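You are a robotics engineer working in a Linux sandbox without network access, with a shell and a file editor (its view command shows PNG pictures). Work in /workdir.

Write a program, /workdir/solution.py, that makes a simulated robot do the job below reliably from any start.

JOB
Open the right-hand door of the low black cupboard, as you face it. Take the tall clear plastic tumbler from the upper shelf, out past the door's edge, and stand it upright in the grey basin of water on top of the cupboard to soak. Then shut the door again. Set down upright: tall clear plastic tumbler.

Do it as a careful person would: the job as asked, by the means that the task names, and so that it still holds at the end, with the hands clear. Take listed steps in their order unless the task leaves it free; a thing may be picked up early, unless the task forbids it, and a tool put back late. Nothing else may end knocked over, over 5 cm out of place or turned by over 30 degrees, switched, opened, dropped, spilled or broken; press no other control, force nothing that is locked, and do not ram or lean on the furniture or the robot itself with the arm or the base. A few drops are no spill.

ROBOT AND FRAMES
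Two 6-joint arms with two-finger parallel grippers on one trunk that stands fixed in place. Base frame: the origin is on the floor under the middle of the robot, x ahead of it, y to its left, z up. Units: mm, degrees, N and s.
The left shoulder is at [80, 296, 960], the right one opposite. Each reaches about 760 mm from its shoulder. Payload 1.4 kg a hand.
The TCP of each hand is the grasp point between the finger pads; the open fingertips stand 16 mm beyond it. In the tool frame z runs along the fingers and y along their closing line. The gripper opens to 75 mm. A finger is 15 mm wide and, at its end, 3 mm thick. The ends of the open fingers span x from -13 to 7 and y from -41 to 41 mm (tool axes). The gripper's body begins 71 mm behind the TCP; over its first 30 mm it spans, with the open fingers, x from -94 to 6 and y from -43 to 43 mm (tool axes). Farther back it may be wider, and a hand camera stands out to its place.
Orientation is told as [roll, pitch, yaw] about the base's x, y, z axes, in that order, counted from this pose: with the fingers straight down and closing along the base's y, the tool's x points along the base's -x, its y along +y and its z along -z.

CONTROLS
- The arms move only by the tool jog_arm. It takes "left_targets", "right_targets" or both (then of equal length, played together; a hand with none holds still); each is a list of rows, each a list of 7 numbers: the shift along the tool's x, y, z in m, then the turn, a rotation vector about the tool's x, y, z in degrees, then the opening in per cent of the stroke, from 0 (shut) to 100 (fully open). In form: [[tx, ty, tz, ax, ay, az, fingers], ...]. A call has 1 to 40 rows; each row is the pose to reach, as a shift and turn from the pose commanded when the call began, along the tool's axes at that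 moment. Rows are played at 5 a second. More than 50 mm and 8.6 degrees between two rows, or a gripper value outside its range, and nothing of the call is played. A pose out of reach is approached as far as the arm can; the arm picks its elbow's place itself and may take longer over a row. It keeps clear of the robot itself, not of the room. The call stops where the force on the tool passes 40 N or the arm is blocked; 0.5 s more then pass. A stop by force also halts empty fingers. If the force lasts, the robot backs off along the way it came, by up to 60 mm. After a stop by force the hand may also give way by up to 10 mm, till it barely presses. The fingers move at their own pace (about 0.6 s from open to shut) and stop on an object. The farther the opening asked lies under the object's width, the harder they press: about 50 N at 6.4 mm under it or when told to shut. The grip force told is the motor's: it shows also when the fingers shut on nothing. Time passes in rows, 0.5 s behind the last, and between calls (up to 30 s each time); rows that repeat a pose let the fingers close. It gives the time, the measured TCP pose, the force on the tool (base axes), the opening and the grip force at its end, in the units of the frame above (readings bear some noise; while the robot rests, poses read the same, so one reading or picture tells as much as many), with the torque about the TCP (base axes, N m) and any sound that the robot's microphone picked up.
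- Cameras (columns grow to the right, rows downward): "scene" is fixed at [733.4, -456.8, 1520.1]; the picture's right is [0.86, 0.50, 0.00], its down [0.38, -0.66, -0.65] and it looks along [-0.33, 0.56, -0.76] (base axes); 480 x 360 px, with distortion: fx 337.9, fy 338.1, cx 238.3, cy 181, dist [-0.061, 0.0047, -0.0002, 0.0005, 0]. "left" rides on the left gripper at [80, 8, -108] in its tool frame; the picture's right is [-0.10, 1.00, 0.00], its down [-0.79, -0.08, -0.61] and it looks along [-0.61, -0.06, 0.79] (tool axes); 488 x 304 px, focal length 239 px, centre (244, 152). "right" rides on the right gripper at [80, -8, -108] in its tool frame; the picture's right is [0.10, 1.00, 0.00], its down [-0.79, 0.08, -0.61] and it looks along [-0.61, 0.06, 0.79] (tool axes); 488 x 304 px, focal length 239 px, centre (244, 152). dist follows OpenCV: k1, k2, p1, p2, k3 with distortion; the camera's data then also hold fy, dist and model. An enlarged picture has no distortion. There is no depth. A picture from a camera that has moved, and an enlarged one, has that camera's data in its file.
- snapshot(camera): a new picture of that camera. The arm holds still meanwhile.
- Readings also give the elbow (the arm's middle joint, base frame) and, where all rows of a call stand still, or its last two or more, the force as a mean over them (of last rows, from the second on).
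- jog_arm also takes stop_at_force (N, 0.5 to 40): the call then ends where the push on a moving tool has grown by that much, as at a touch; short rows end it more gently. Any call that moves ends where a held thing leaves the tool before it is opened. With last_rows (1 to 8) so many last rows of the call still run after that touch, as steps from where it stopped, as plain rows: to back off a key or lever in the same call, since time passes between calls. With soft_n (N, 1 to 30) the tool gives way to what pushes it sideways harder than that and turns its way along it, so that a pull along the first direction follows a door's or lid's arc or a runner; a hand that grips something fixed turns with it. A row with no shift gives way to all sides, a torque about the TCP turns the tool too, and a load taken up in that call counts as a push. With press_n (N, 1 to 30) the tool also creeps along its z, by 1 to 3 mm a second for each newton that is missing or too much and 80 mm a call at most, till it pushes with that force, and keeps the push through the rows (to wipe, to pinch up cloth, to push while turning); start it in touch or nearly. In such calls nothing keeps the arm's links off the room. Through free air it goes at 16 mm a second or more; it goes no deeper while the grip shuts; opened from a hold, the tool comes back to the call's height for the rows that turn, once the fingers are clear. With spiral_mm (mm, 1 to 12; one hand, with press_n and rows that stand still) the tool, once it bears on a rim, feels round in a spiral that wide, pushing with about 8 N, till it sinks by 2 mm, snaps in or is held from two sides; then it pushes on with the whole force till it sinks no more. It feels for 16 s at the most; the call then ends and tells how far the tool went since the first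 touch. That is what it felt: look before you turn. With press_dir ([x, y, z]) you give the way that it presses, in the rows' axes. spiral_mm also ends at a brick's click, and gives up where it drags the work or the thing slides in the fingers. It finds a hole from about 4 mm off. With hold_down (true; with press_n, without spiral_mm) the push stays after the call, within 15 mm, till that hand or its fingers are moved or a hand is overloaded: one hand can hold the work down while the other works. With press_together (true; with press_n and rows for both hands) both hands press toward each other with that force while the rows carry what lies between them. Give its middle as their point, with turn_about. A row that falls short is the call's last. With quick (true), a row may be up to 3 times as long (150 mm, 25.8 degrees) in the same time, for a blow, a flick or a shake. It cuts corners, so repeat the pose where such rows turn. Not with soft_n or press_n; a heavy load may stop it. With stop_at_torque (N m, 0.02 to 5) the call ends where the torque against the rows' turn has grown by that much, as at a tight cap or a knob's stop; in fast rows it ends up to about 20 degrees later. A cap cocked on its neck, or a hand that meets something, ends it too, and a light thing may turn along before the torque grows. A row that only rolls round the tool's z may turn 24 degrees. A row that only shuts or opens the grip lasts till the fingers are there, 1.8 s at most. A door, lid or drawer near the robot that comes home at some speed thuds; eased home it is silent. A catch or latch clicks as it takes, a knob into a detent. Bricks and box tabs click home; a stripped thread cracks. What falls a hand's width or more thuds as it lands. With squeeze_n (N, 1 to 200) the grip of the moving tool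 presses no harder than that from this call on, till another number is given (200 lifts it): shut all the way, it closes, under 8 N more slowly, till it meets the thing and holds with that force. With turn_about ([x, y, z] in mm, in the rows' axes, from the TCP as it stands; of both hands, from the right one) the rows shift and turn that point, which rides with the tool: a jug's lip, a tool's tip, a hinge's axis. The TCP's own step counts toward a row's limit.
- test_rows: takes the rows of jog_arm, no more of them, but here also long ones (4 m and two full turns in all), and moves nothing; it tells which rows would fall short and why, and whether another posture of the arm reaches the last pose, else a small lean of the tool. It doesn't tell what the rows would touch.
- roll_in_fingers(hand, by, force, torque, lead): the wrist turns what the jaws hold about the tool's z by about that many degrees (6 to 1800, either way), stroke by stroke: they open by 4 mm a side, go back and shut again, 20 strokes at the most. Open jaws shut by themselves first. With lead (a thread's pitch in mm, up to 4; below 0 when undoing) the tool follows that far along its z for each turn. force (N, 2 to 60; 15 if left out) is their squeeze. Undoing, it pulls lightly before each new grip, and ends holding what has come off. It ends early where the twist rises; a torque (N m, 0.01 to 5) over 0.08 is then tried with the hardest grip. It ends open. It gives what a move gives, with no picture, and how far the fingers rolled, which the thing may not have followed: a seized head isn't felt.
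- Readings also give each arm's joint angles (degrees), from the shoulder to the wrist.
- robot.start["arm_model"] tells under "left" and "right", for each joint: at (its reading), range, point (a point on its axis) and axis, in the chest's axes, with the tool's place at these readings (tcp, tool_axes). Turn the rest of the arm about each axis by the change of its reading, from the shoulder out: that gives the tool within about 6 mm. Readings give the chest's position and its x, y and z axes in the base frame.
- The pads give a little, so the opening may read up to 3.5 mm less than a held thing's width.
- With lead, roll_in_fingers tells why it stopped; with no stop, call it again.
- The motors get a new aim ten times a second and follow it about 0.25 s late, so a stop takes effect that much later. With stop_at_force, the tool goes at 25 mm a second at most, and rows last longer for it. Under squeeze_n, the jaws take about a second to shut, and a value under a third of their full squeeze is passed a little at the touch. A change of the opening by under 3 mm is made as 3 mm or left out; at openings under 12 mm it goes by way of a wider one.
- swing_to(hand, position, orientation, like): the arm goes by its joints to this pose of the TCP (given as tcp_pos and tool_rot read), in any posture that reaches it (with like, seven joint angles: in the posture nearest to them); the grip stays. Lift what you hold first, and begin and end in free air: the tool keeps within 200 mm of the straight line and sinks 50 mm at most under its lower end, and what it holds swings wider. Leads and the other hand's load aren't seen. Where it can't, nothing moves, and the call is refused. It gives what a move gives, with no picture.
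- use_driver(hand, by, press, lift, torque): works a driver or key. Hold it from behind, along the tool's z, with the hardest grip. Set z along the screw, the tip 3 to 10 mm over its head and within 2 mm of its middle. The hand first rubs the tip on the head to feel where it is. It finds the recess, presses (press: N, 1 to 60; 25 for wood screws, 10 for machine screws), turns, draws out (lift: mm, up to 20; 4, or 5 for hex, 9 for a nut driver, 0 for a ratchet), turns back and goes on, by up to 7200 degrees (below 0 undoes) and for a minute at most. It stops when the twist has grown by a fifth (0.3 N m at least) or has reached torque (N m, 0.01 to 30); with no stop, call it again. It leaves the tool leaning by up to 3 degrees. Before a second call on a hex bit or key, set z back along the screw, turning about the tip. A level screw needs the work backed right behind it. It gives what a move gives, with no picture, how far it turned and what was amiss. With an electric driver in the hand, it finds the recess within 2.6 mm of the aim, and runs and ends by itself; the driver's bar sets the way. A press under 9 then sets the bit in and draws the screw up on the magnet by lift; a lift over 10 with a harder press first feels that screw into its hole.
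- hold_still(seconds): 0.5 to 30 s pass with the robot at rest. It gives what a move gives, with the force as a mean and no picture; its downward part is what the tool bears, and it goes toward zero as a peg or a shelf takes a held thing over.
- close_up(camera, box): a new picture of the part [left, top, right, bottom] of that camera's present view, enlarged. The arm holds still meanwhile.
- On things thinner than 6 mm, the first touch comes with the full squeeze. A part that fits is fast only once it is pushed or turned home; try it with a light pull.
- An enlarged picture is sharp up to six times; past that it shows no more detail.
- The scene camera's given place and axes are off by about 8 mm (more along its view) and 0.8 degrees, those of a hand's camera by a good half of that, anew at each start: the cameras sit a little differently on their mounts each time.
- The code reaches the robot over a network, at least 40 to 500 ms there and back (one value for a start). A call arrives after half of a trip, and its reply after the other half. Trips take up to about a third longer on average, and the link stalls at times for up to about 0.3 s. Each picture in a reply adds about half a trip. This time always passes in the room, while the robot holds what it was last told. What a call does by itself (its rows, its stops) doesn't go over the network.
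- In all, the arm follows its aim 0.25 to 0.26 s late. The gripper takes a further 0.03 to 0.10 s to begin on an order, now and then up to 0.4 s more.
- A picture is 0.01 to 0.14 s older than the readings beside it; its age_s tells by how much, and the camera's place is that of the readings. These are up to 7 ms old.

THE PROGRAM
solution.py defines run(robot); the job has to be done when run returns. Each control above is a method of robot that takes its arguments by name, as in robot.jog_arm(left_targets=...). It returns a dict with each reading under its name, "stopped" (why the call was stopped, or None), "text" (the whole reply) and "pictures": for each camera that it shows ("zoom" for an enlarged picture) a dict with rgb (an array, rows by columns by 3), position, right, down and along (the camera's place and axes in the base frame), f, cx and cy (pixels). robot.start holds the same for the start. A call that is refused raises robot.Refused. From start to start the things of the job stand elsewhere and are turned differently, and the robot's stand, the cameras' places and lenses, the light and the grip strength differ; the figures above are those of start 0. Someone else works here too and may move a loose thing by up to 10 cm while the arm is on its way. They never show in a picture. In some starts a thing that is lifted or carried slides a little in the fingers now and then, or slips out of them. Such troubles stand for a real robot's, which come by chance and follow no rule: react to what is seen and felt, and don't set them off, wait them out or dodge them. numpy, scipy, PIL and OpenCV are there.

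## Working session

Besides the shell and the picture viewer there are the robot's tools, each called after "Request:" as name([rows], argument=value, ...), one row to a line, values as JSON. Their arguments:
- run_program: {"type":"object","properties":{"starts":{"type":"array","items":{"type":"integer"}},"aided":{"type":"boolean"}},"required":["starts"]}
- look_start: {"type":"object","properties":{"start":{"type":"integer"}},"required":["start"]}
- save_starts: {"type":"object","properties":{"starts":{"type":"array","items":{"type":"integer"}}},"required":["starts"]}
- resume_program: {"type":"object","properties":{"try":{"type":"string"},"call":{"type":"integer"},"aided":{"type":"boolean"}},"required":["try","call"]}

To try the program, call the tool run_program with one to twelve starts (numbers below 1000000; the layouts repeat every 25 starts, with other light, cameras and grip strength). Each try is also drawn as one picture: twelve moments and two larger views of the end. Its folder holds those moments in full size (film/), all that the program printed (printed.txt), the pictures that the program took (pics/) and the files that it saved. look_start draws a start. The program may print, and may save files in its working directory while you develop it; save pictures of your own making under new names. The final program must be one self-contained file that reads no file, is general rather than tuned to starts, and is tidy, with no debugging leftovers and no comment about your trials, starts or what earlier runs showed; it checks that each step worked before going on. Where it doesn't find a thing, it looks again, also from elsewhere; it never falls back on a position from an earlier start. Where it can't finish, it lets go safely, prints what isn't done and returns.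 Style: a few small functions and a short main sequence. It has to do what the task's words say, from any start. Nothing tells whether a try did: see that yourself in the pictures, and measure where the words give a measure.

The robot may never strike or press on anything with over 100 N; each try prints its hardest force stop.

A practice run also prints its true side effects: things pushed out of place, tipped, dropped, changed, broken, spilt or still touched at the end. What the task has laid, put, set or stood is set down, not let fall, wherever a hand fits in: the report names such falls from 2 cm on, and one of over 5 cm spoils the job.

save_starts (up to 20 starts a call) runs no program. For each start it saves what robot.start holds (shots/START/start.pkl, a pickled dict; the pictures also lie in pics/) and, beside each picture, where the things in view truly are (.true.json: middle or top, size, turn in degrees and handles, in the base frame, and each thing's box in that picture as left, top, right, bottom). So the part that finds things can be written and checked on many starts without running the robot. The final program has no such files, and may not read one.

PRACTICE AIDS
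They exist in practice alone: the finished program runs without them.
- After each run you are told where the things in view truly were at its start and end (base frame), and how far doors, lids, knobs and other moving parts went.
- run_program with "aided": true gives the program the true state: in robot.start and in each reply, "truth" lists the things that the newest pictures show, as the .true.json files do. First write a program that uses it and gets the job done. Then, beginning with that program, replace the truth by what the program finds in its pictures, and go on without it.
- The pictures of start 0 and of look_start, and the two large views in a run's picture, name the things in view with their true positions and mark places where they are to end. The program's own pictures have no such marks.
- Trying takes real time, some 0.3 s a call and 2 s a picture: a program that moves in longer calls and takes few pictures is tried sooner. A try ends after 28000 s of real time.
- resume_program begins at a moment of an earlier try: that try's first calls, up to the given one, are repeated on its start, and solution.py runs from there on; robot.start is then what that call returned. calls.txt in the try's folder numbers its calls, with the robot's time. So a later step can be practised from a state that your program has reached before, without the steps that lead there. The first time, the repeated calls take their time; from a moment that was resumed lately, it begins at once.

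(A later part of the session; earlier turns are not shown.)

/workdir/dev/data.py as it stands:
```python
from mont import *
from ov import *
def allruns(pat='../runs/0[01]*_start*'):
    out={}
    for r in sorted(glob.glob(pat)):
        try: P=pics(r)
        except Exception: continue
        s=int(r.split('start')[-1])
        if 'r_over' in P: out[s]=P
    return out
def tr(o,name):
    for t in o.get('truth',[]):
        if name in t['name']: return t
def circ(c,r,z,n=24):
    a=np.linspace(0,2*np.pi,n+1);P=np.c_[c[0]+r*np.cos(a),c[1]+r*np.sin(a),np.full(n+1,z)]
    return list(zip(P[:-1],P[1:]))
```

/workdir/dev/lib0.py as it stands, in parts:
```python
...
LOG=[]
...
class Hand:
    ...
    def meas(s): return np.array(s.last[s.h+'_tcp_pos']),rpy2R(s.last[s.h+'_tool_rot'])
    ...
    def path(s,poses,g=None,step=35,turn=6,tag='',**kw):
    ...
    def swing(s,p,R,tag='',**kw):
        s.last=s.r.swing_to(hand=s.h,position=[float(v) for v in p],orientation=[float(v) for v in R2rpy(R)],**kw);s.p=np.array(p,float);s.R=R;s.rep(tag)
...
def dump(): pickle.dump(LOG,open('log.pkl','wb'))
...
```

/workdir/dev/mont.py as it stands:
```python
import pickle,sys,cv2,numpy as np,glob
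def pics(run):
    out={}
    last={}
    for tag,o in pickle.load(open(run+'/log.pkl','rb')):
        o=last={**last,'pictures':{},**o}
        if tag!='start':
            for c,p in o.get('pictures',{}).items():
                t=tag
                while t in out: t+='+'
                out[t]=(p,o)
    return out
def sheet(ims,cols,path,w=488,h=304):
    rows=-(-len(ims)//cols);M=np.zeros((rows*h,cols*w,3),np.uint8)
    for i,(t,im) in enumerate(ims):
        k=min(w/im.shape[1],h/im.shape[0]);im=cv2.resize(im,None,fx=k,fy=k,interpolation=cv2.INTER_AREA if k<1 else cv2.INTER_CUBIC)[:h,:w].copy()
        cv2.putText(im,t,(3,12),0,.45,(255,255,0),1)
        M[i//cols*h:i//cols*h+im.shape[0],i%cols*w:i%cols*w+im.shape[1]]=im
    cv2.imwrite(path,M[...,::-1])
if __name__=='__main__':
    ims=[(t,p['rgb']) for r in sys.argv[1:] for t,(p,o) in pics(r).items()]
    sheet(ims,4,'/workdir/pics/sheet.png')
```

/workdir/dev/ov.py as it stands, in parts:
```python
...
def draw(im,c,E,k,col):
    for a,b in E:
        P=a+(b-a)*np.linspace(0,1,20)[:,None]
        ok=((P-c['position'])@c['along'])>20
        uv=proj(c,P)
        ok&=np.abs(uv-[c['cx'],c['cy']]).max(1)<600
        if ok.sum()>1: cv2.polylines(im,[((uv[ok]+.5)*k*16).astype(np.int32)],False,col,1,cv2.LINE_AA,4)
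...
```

View /workdir/pics/r_over.png

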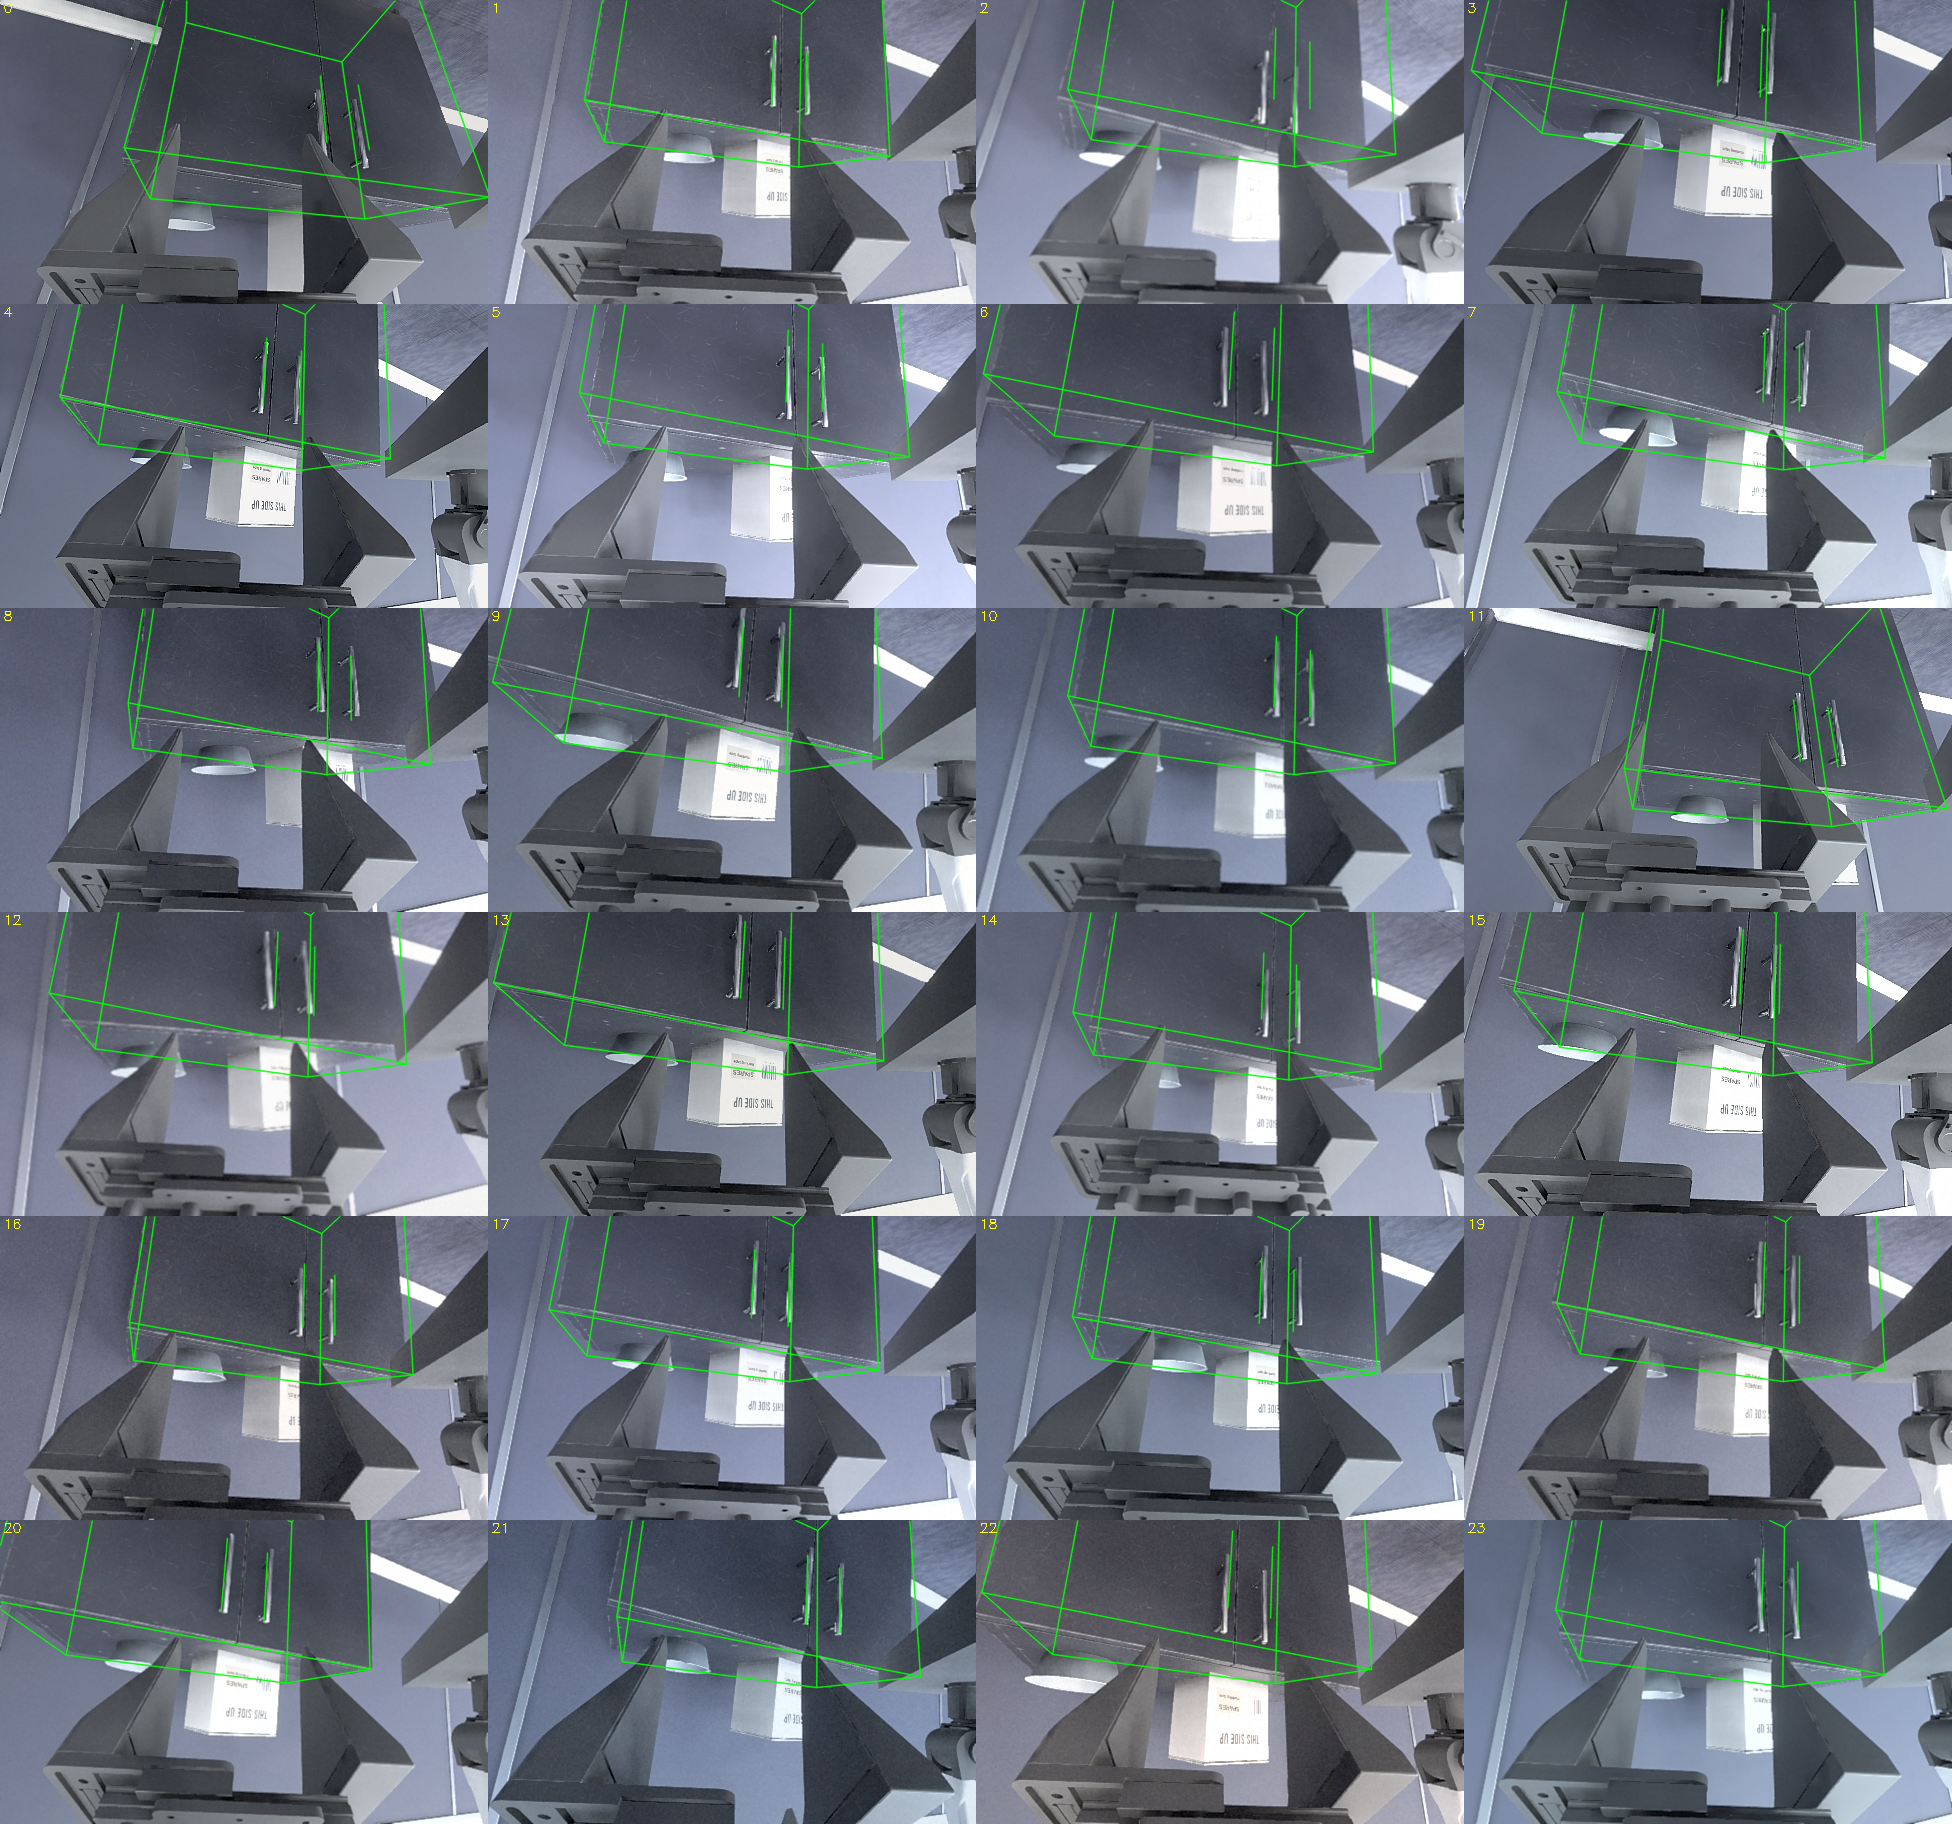

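View /workdir/pics/r_pre0.png

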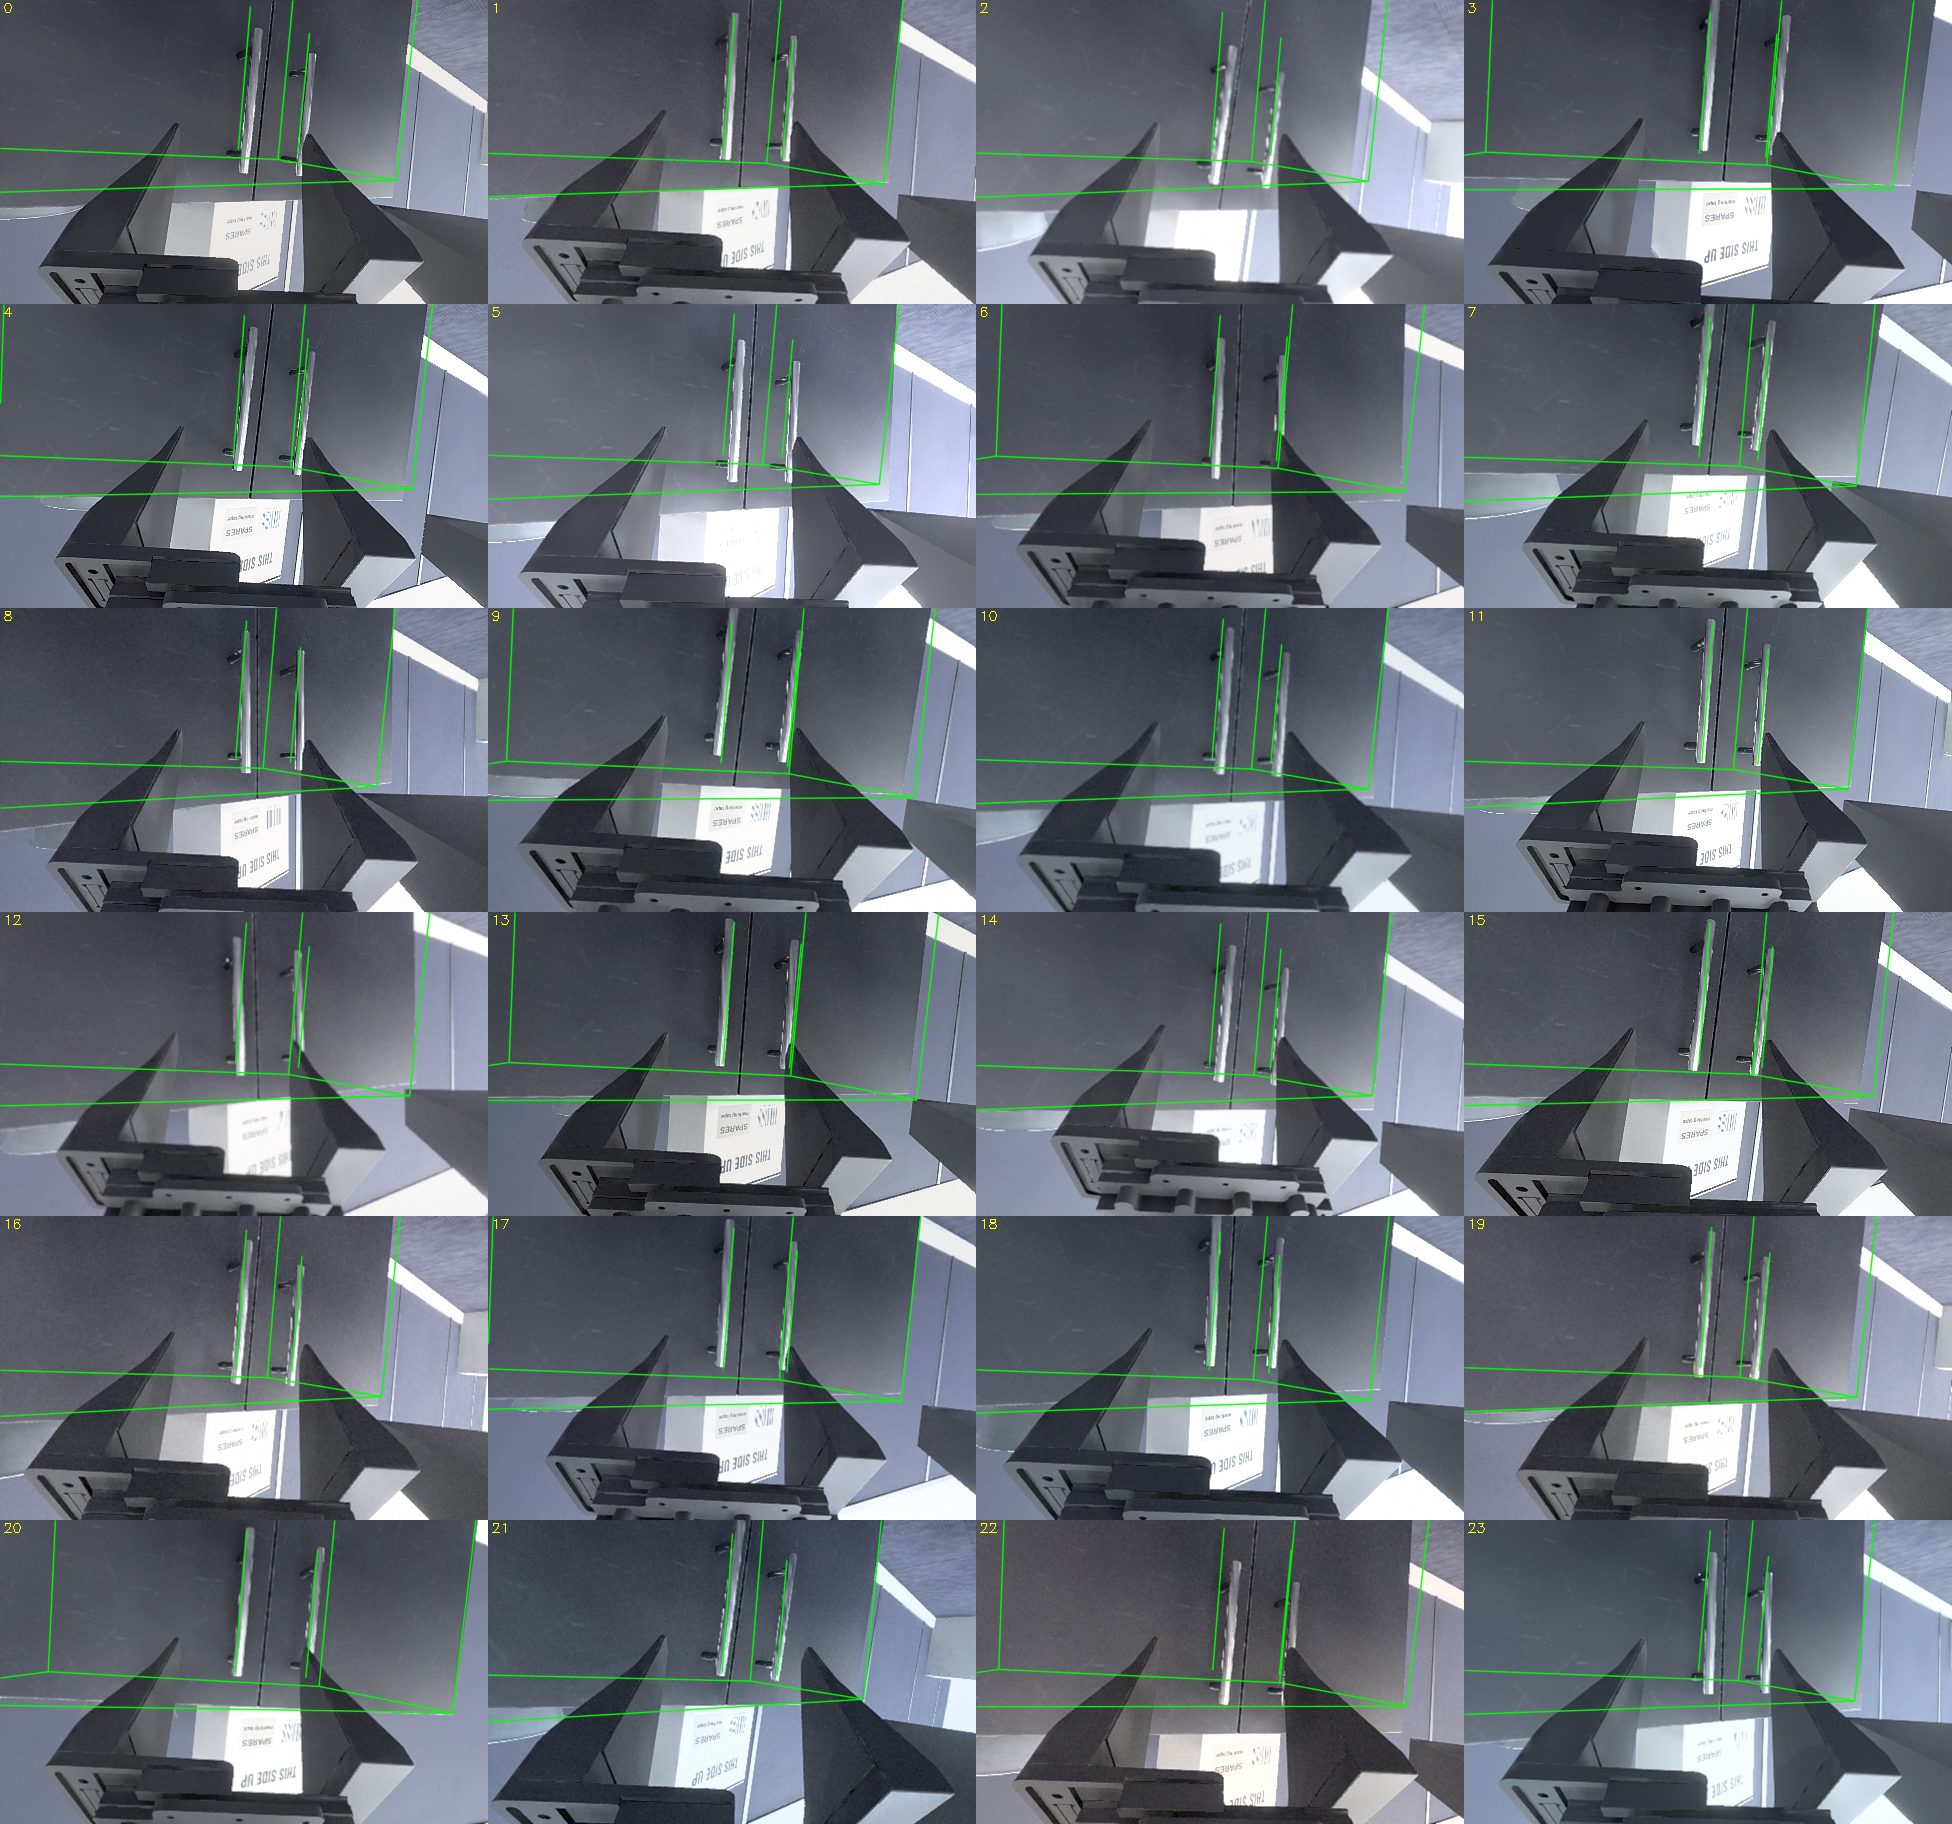

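```bash
cd /workdir/dev; python - <<'E'
from data import *
D=allruns()
for tag in ('l_in0','l_in1','l_over'):
    ims=[]
    for s in sorted(D)[1:25]:
        if tag not in D[s]: continue
        p,o=D[s][tag];im=p['rgb'].copy()
        t=tr(o,'tumbler')
        if t and tag!='l_over':
            c=t['centre'];draw(im,p,circ(c,29,589)+circ(c,26,449),1,(0,255,0))
        ims.append((f'{s}',im))
    sheet(ims,4,f'/workdir/pics/{tag}.png')
E
```

```text
(no output)
```

View /workdir/pics/l_in0.png

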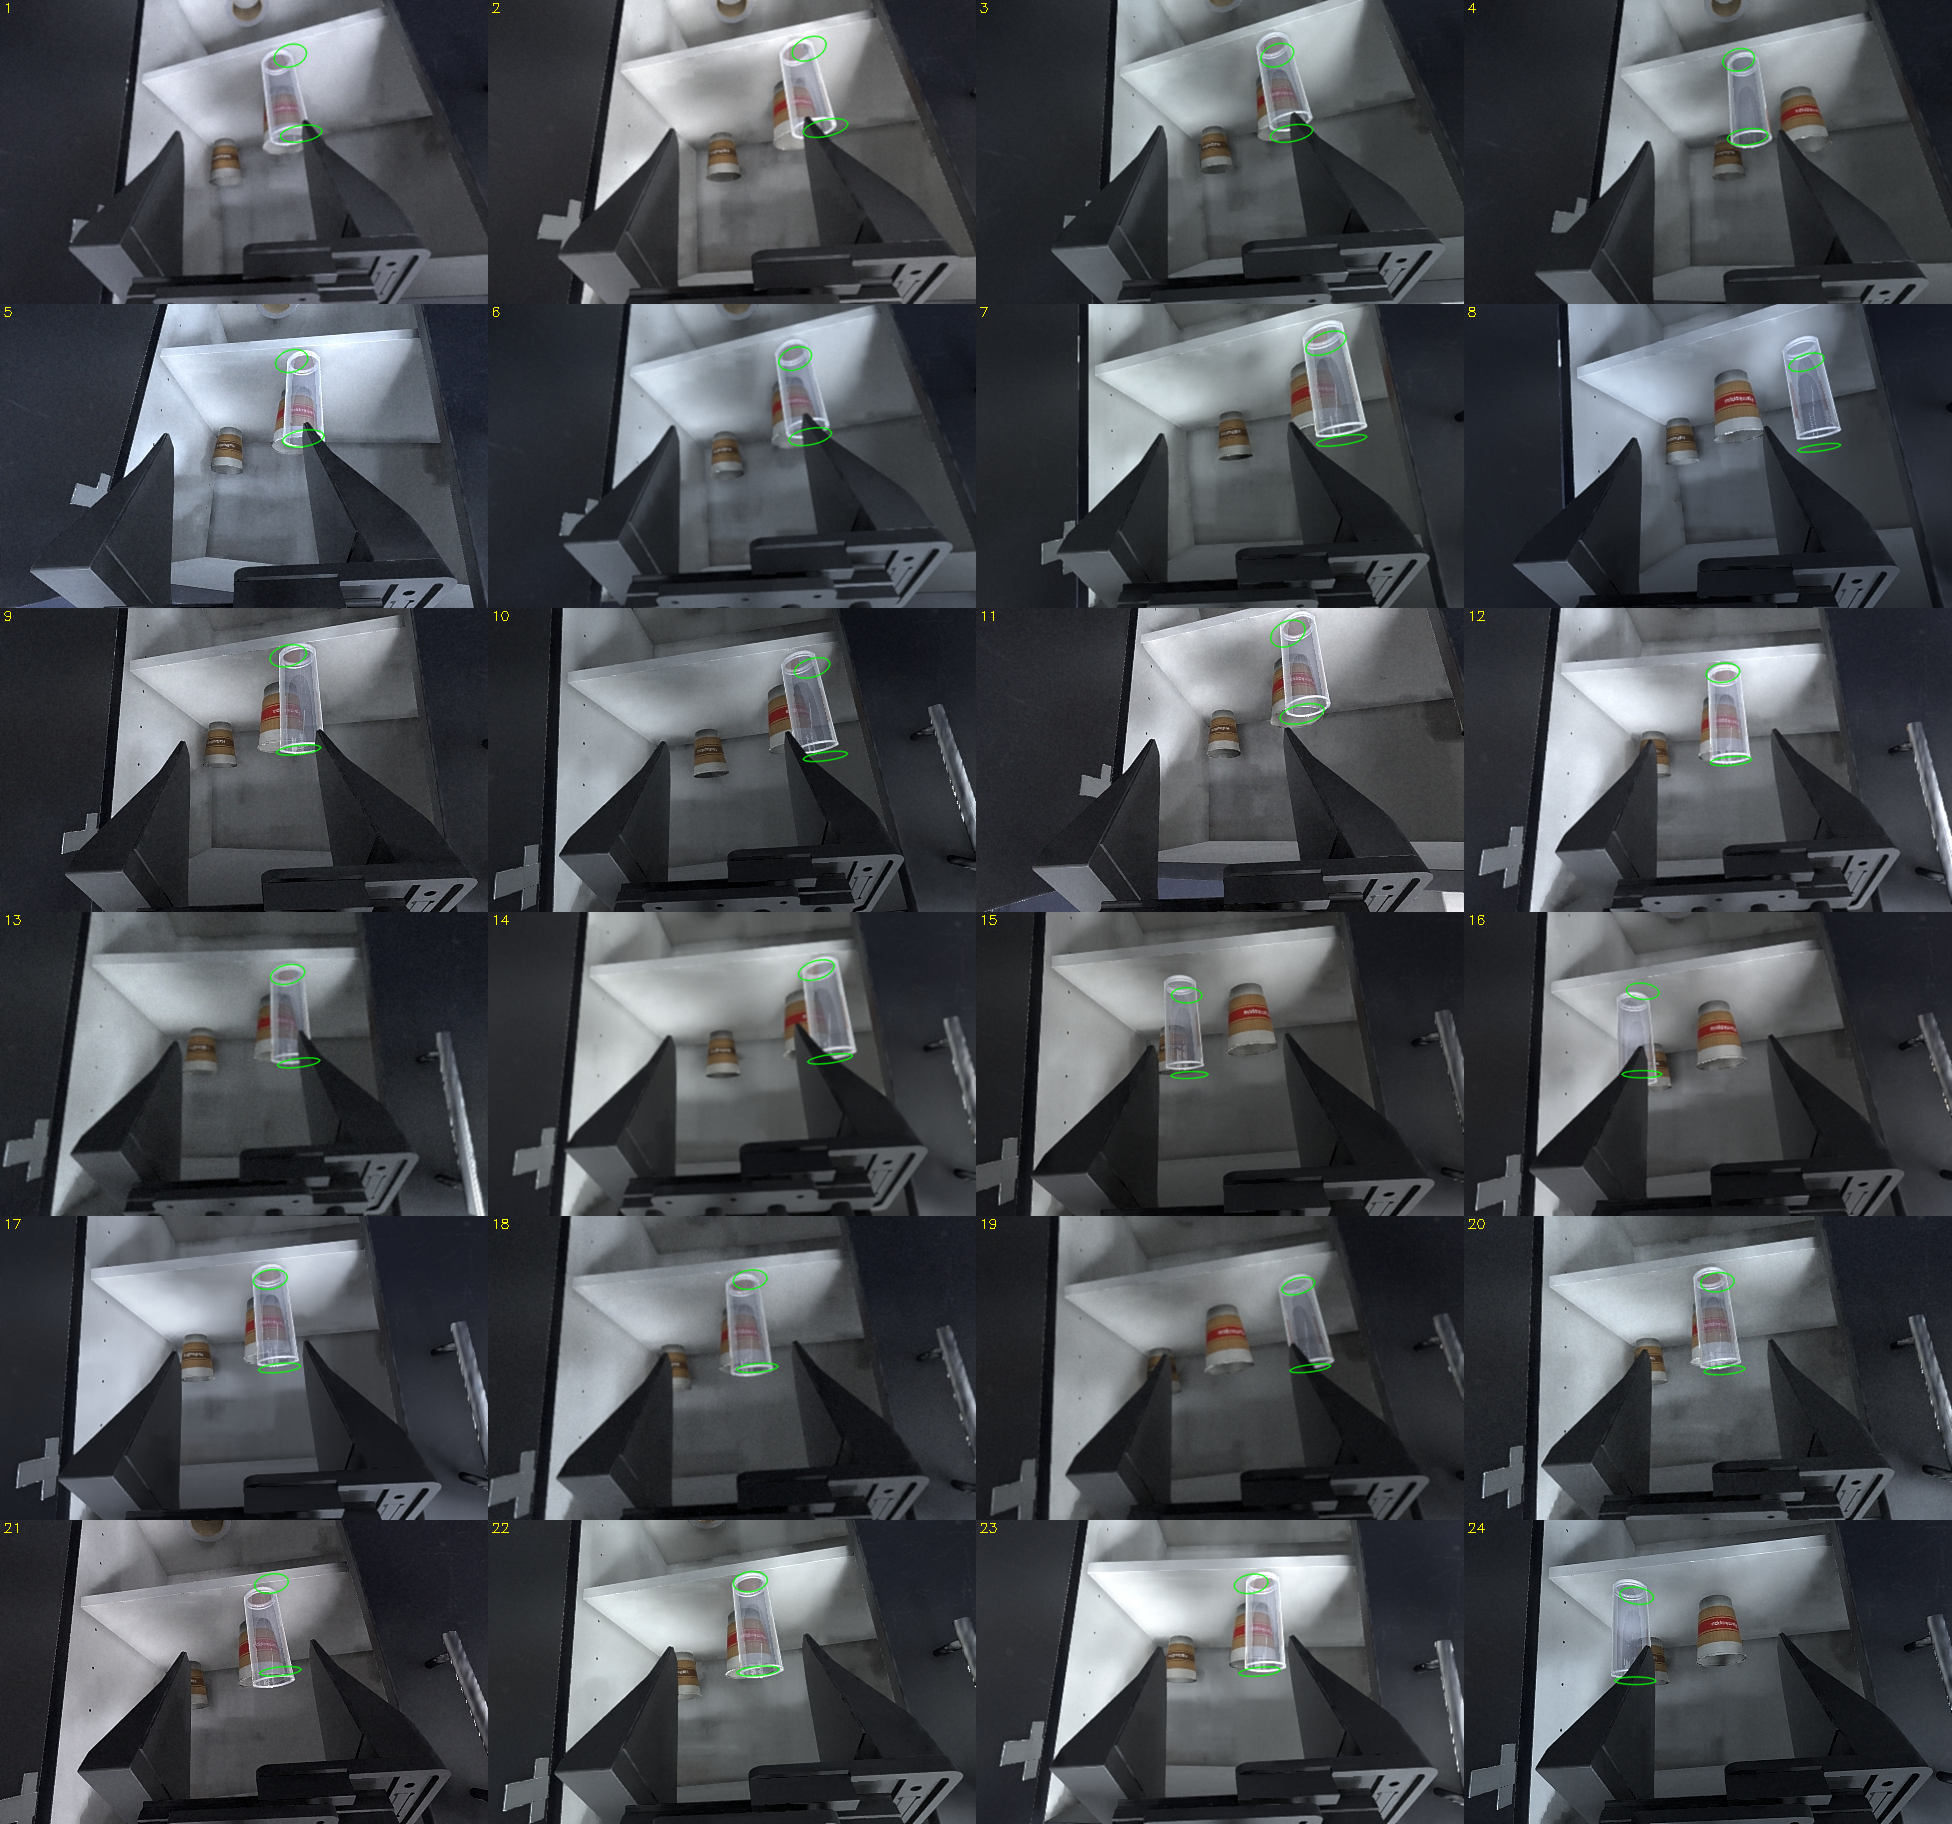

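View /workdir/pics/l_in1.png

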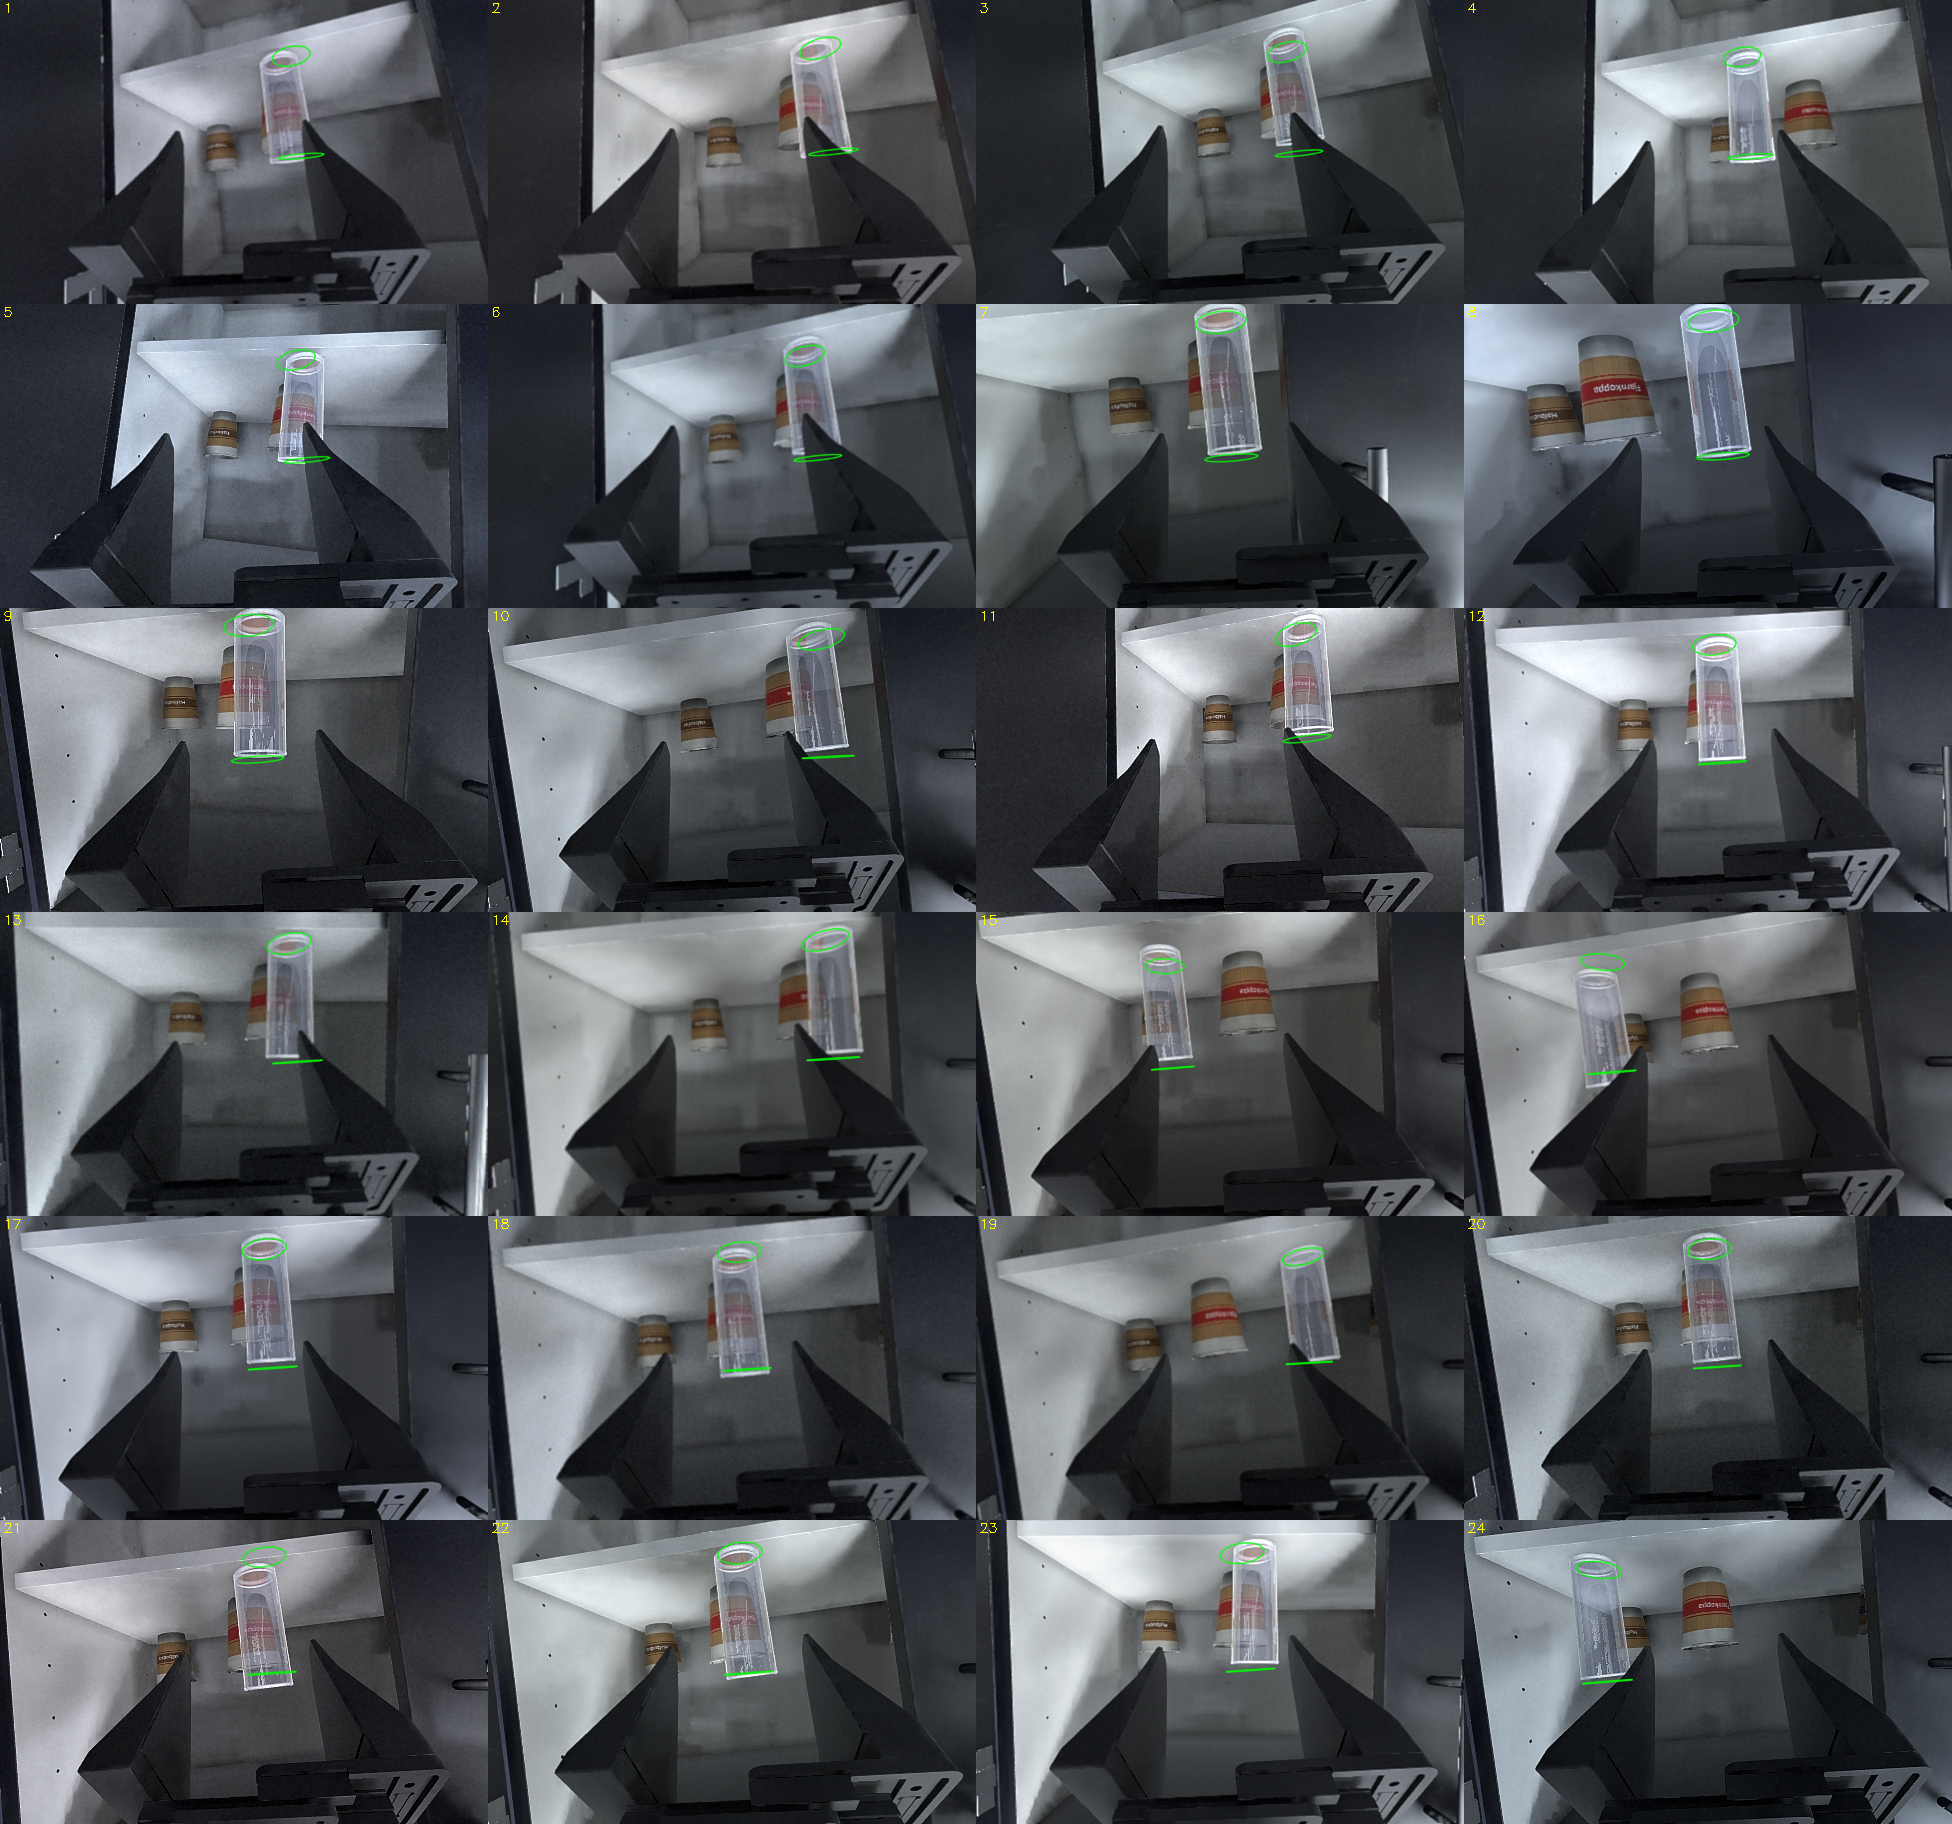

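```bash
cd /workdir/dev; cat > e5.py <<'E'
def run(robot):
    LOG.append(('start',robot.start))
    R=Hand(robot,'right');L=Hand(robot,'left')
    c=robot.start['pictures']['scene'];C=np.array(c['position'])
    p=np.array([540,-200,1150.]);v=C-p;v/=np.linalg.norm(v)
    def shot(tag):
        q,Q=R.meas();X=q+Q@[-20,0,-60]-C
        u=c['cx']+c['f']*(X@c['right'])/(X@c['along']);w=c['cy']+c['f']*(X@c['down'])/(X@c['along'])
        LOG.append((tag,robot.close_up(camera='scene',box=[int(u-100),int(w-75),int(u+100),int(w+75)])))
    z=np.array([.7,.7,0]);z-=v*(z@v);z/=np.linalg.norm(z)
    for name,x in (('back',-v),('side',np.cross(v,z)),('side2',-np.cross(v,z))):
        Q=np.c_[x,np.cross(z,x),z]
        try: R.swing(p,Q,tag=name)
        except robot.Refused as e: print(name,e);continue
        R.path([(R.p,R.R)],g=100);shot(name+'100')
        R.path([(R.p,R.R)],g=0);shot(name+'0')
    dump()
E
cat lib0.py e5.py > ../solution.py
```

```text
(no output)
```

Request:
run_program(starts=[0])

```text
start 0: the program ran to its end; ended at 9 s after 11 calls; force stops 0; side effects: none; picture: runs/012_start0/film.png
truly, at the start (base frame, mm): right black cupboard door middle [499.0, 188.0, 441.0], turned to 0.0 degrees (shut 0.0, open 108.0); water basin top [731.0, 311.0, 804.0], turned 156.0 degrees; carton front flap middle [397.0, 466.0, 998.0], turned to -0.0 degrees (shut 0.0, open 200.0); carton right flap middle [467.0, 433.0, 994.0], turned to -0.0 degrees (shut 0.0, open 200.0); spares carton middle [431.0, 488.0, 896.0], turned -57.0 degrees; carton back flap middle [465.0, 510.0, 998.0], turned to -0.0 degrees (shut 0.0, open 200.0)
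truly, at the end (base frame, mm): right black cupboard door middle [499.0, 188.0, 441.0], turned to 0.0 degrees (shut 0.0, open 108.0); water basin top [731.0, 311.0, 804.0], turned 156.0 degrees; carton front flap middle [397.0, 466.0, 998.0], turned to -0.0 degrees (shut 0.0, open 200.0); carton right flap middle [467.0, 433.0, 994.0], turned to -0.0 degrees (shut 0.0, open 200.0); spares carton middle [431.0, 488.0, 896.0], turned -57.0 degrees; carton back flap middle [465.0, 510.0, 998.0], turned to -0.0 degrees (shut 0.0, open 200.0)
truly, parts that move: right black cupboard door turns from 0 (shut) to 108 (open) degrees: 0 at the start, 0 to 0 on the way, 0 at the end; carton front flap turns from 0 (shut) to 200 (open) degrees: -0 at the start, -0 to -0 on the way, -0 at the end; carton right flap turns from 0 (shut) to 200 (open) degrees: -0 at the start, -0 to -0 on the way, -0 at the end; carton back flap turns from 0 (shut) to 200 (open) degrees: -0 at the start, -0 to -0 on the way, -0 at the end
side it found no way there; nothing moved
```

```bash
cd /workdir/dev; python - <<'E'
from data import *
P=pics('../runs/012_start0')
ims=[]
for t,(p,o) in P.items():
    print(t,p['rgb'].shape,p['f'],o['right_gripper_width'],np.linalg.norm(np.array(o['right_tcp_pos'])-p['position']))
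    im=(255*(p['rgb']/255.)**.6).astype(np.uint8).copy();ims.append((t,im))
sheet(ims,2,'/workdir/pics/sheet.png',960,720)
E
```

```text
back100 (358, 480, 3) 792.4 75.1 489.4629301591694
back0 (358, 480, 3) 792.8 0.0 491.59192426239053
side2100 (358, 480, 3) 792.4 74.5 491.6997966239156
side20 (358, 480, 3) 791.9 0.0 491.55395431224025
```

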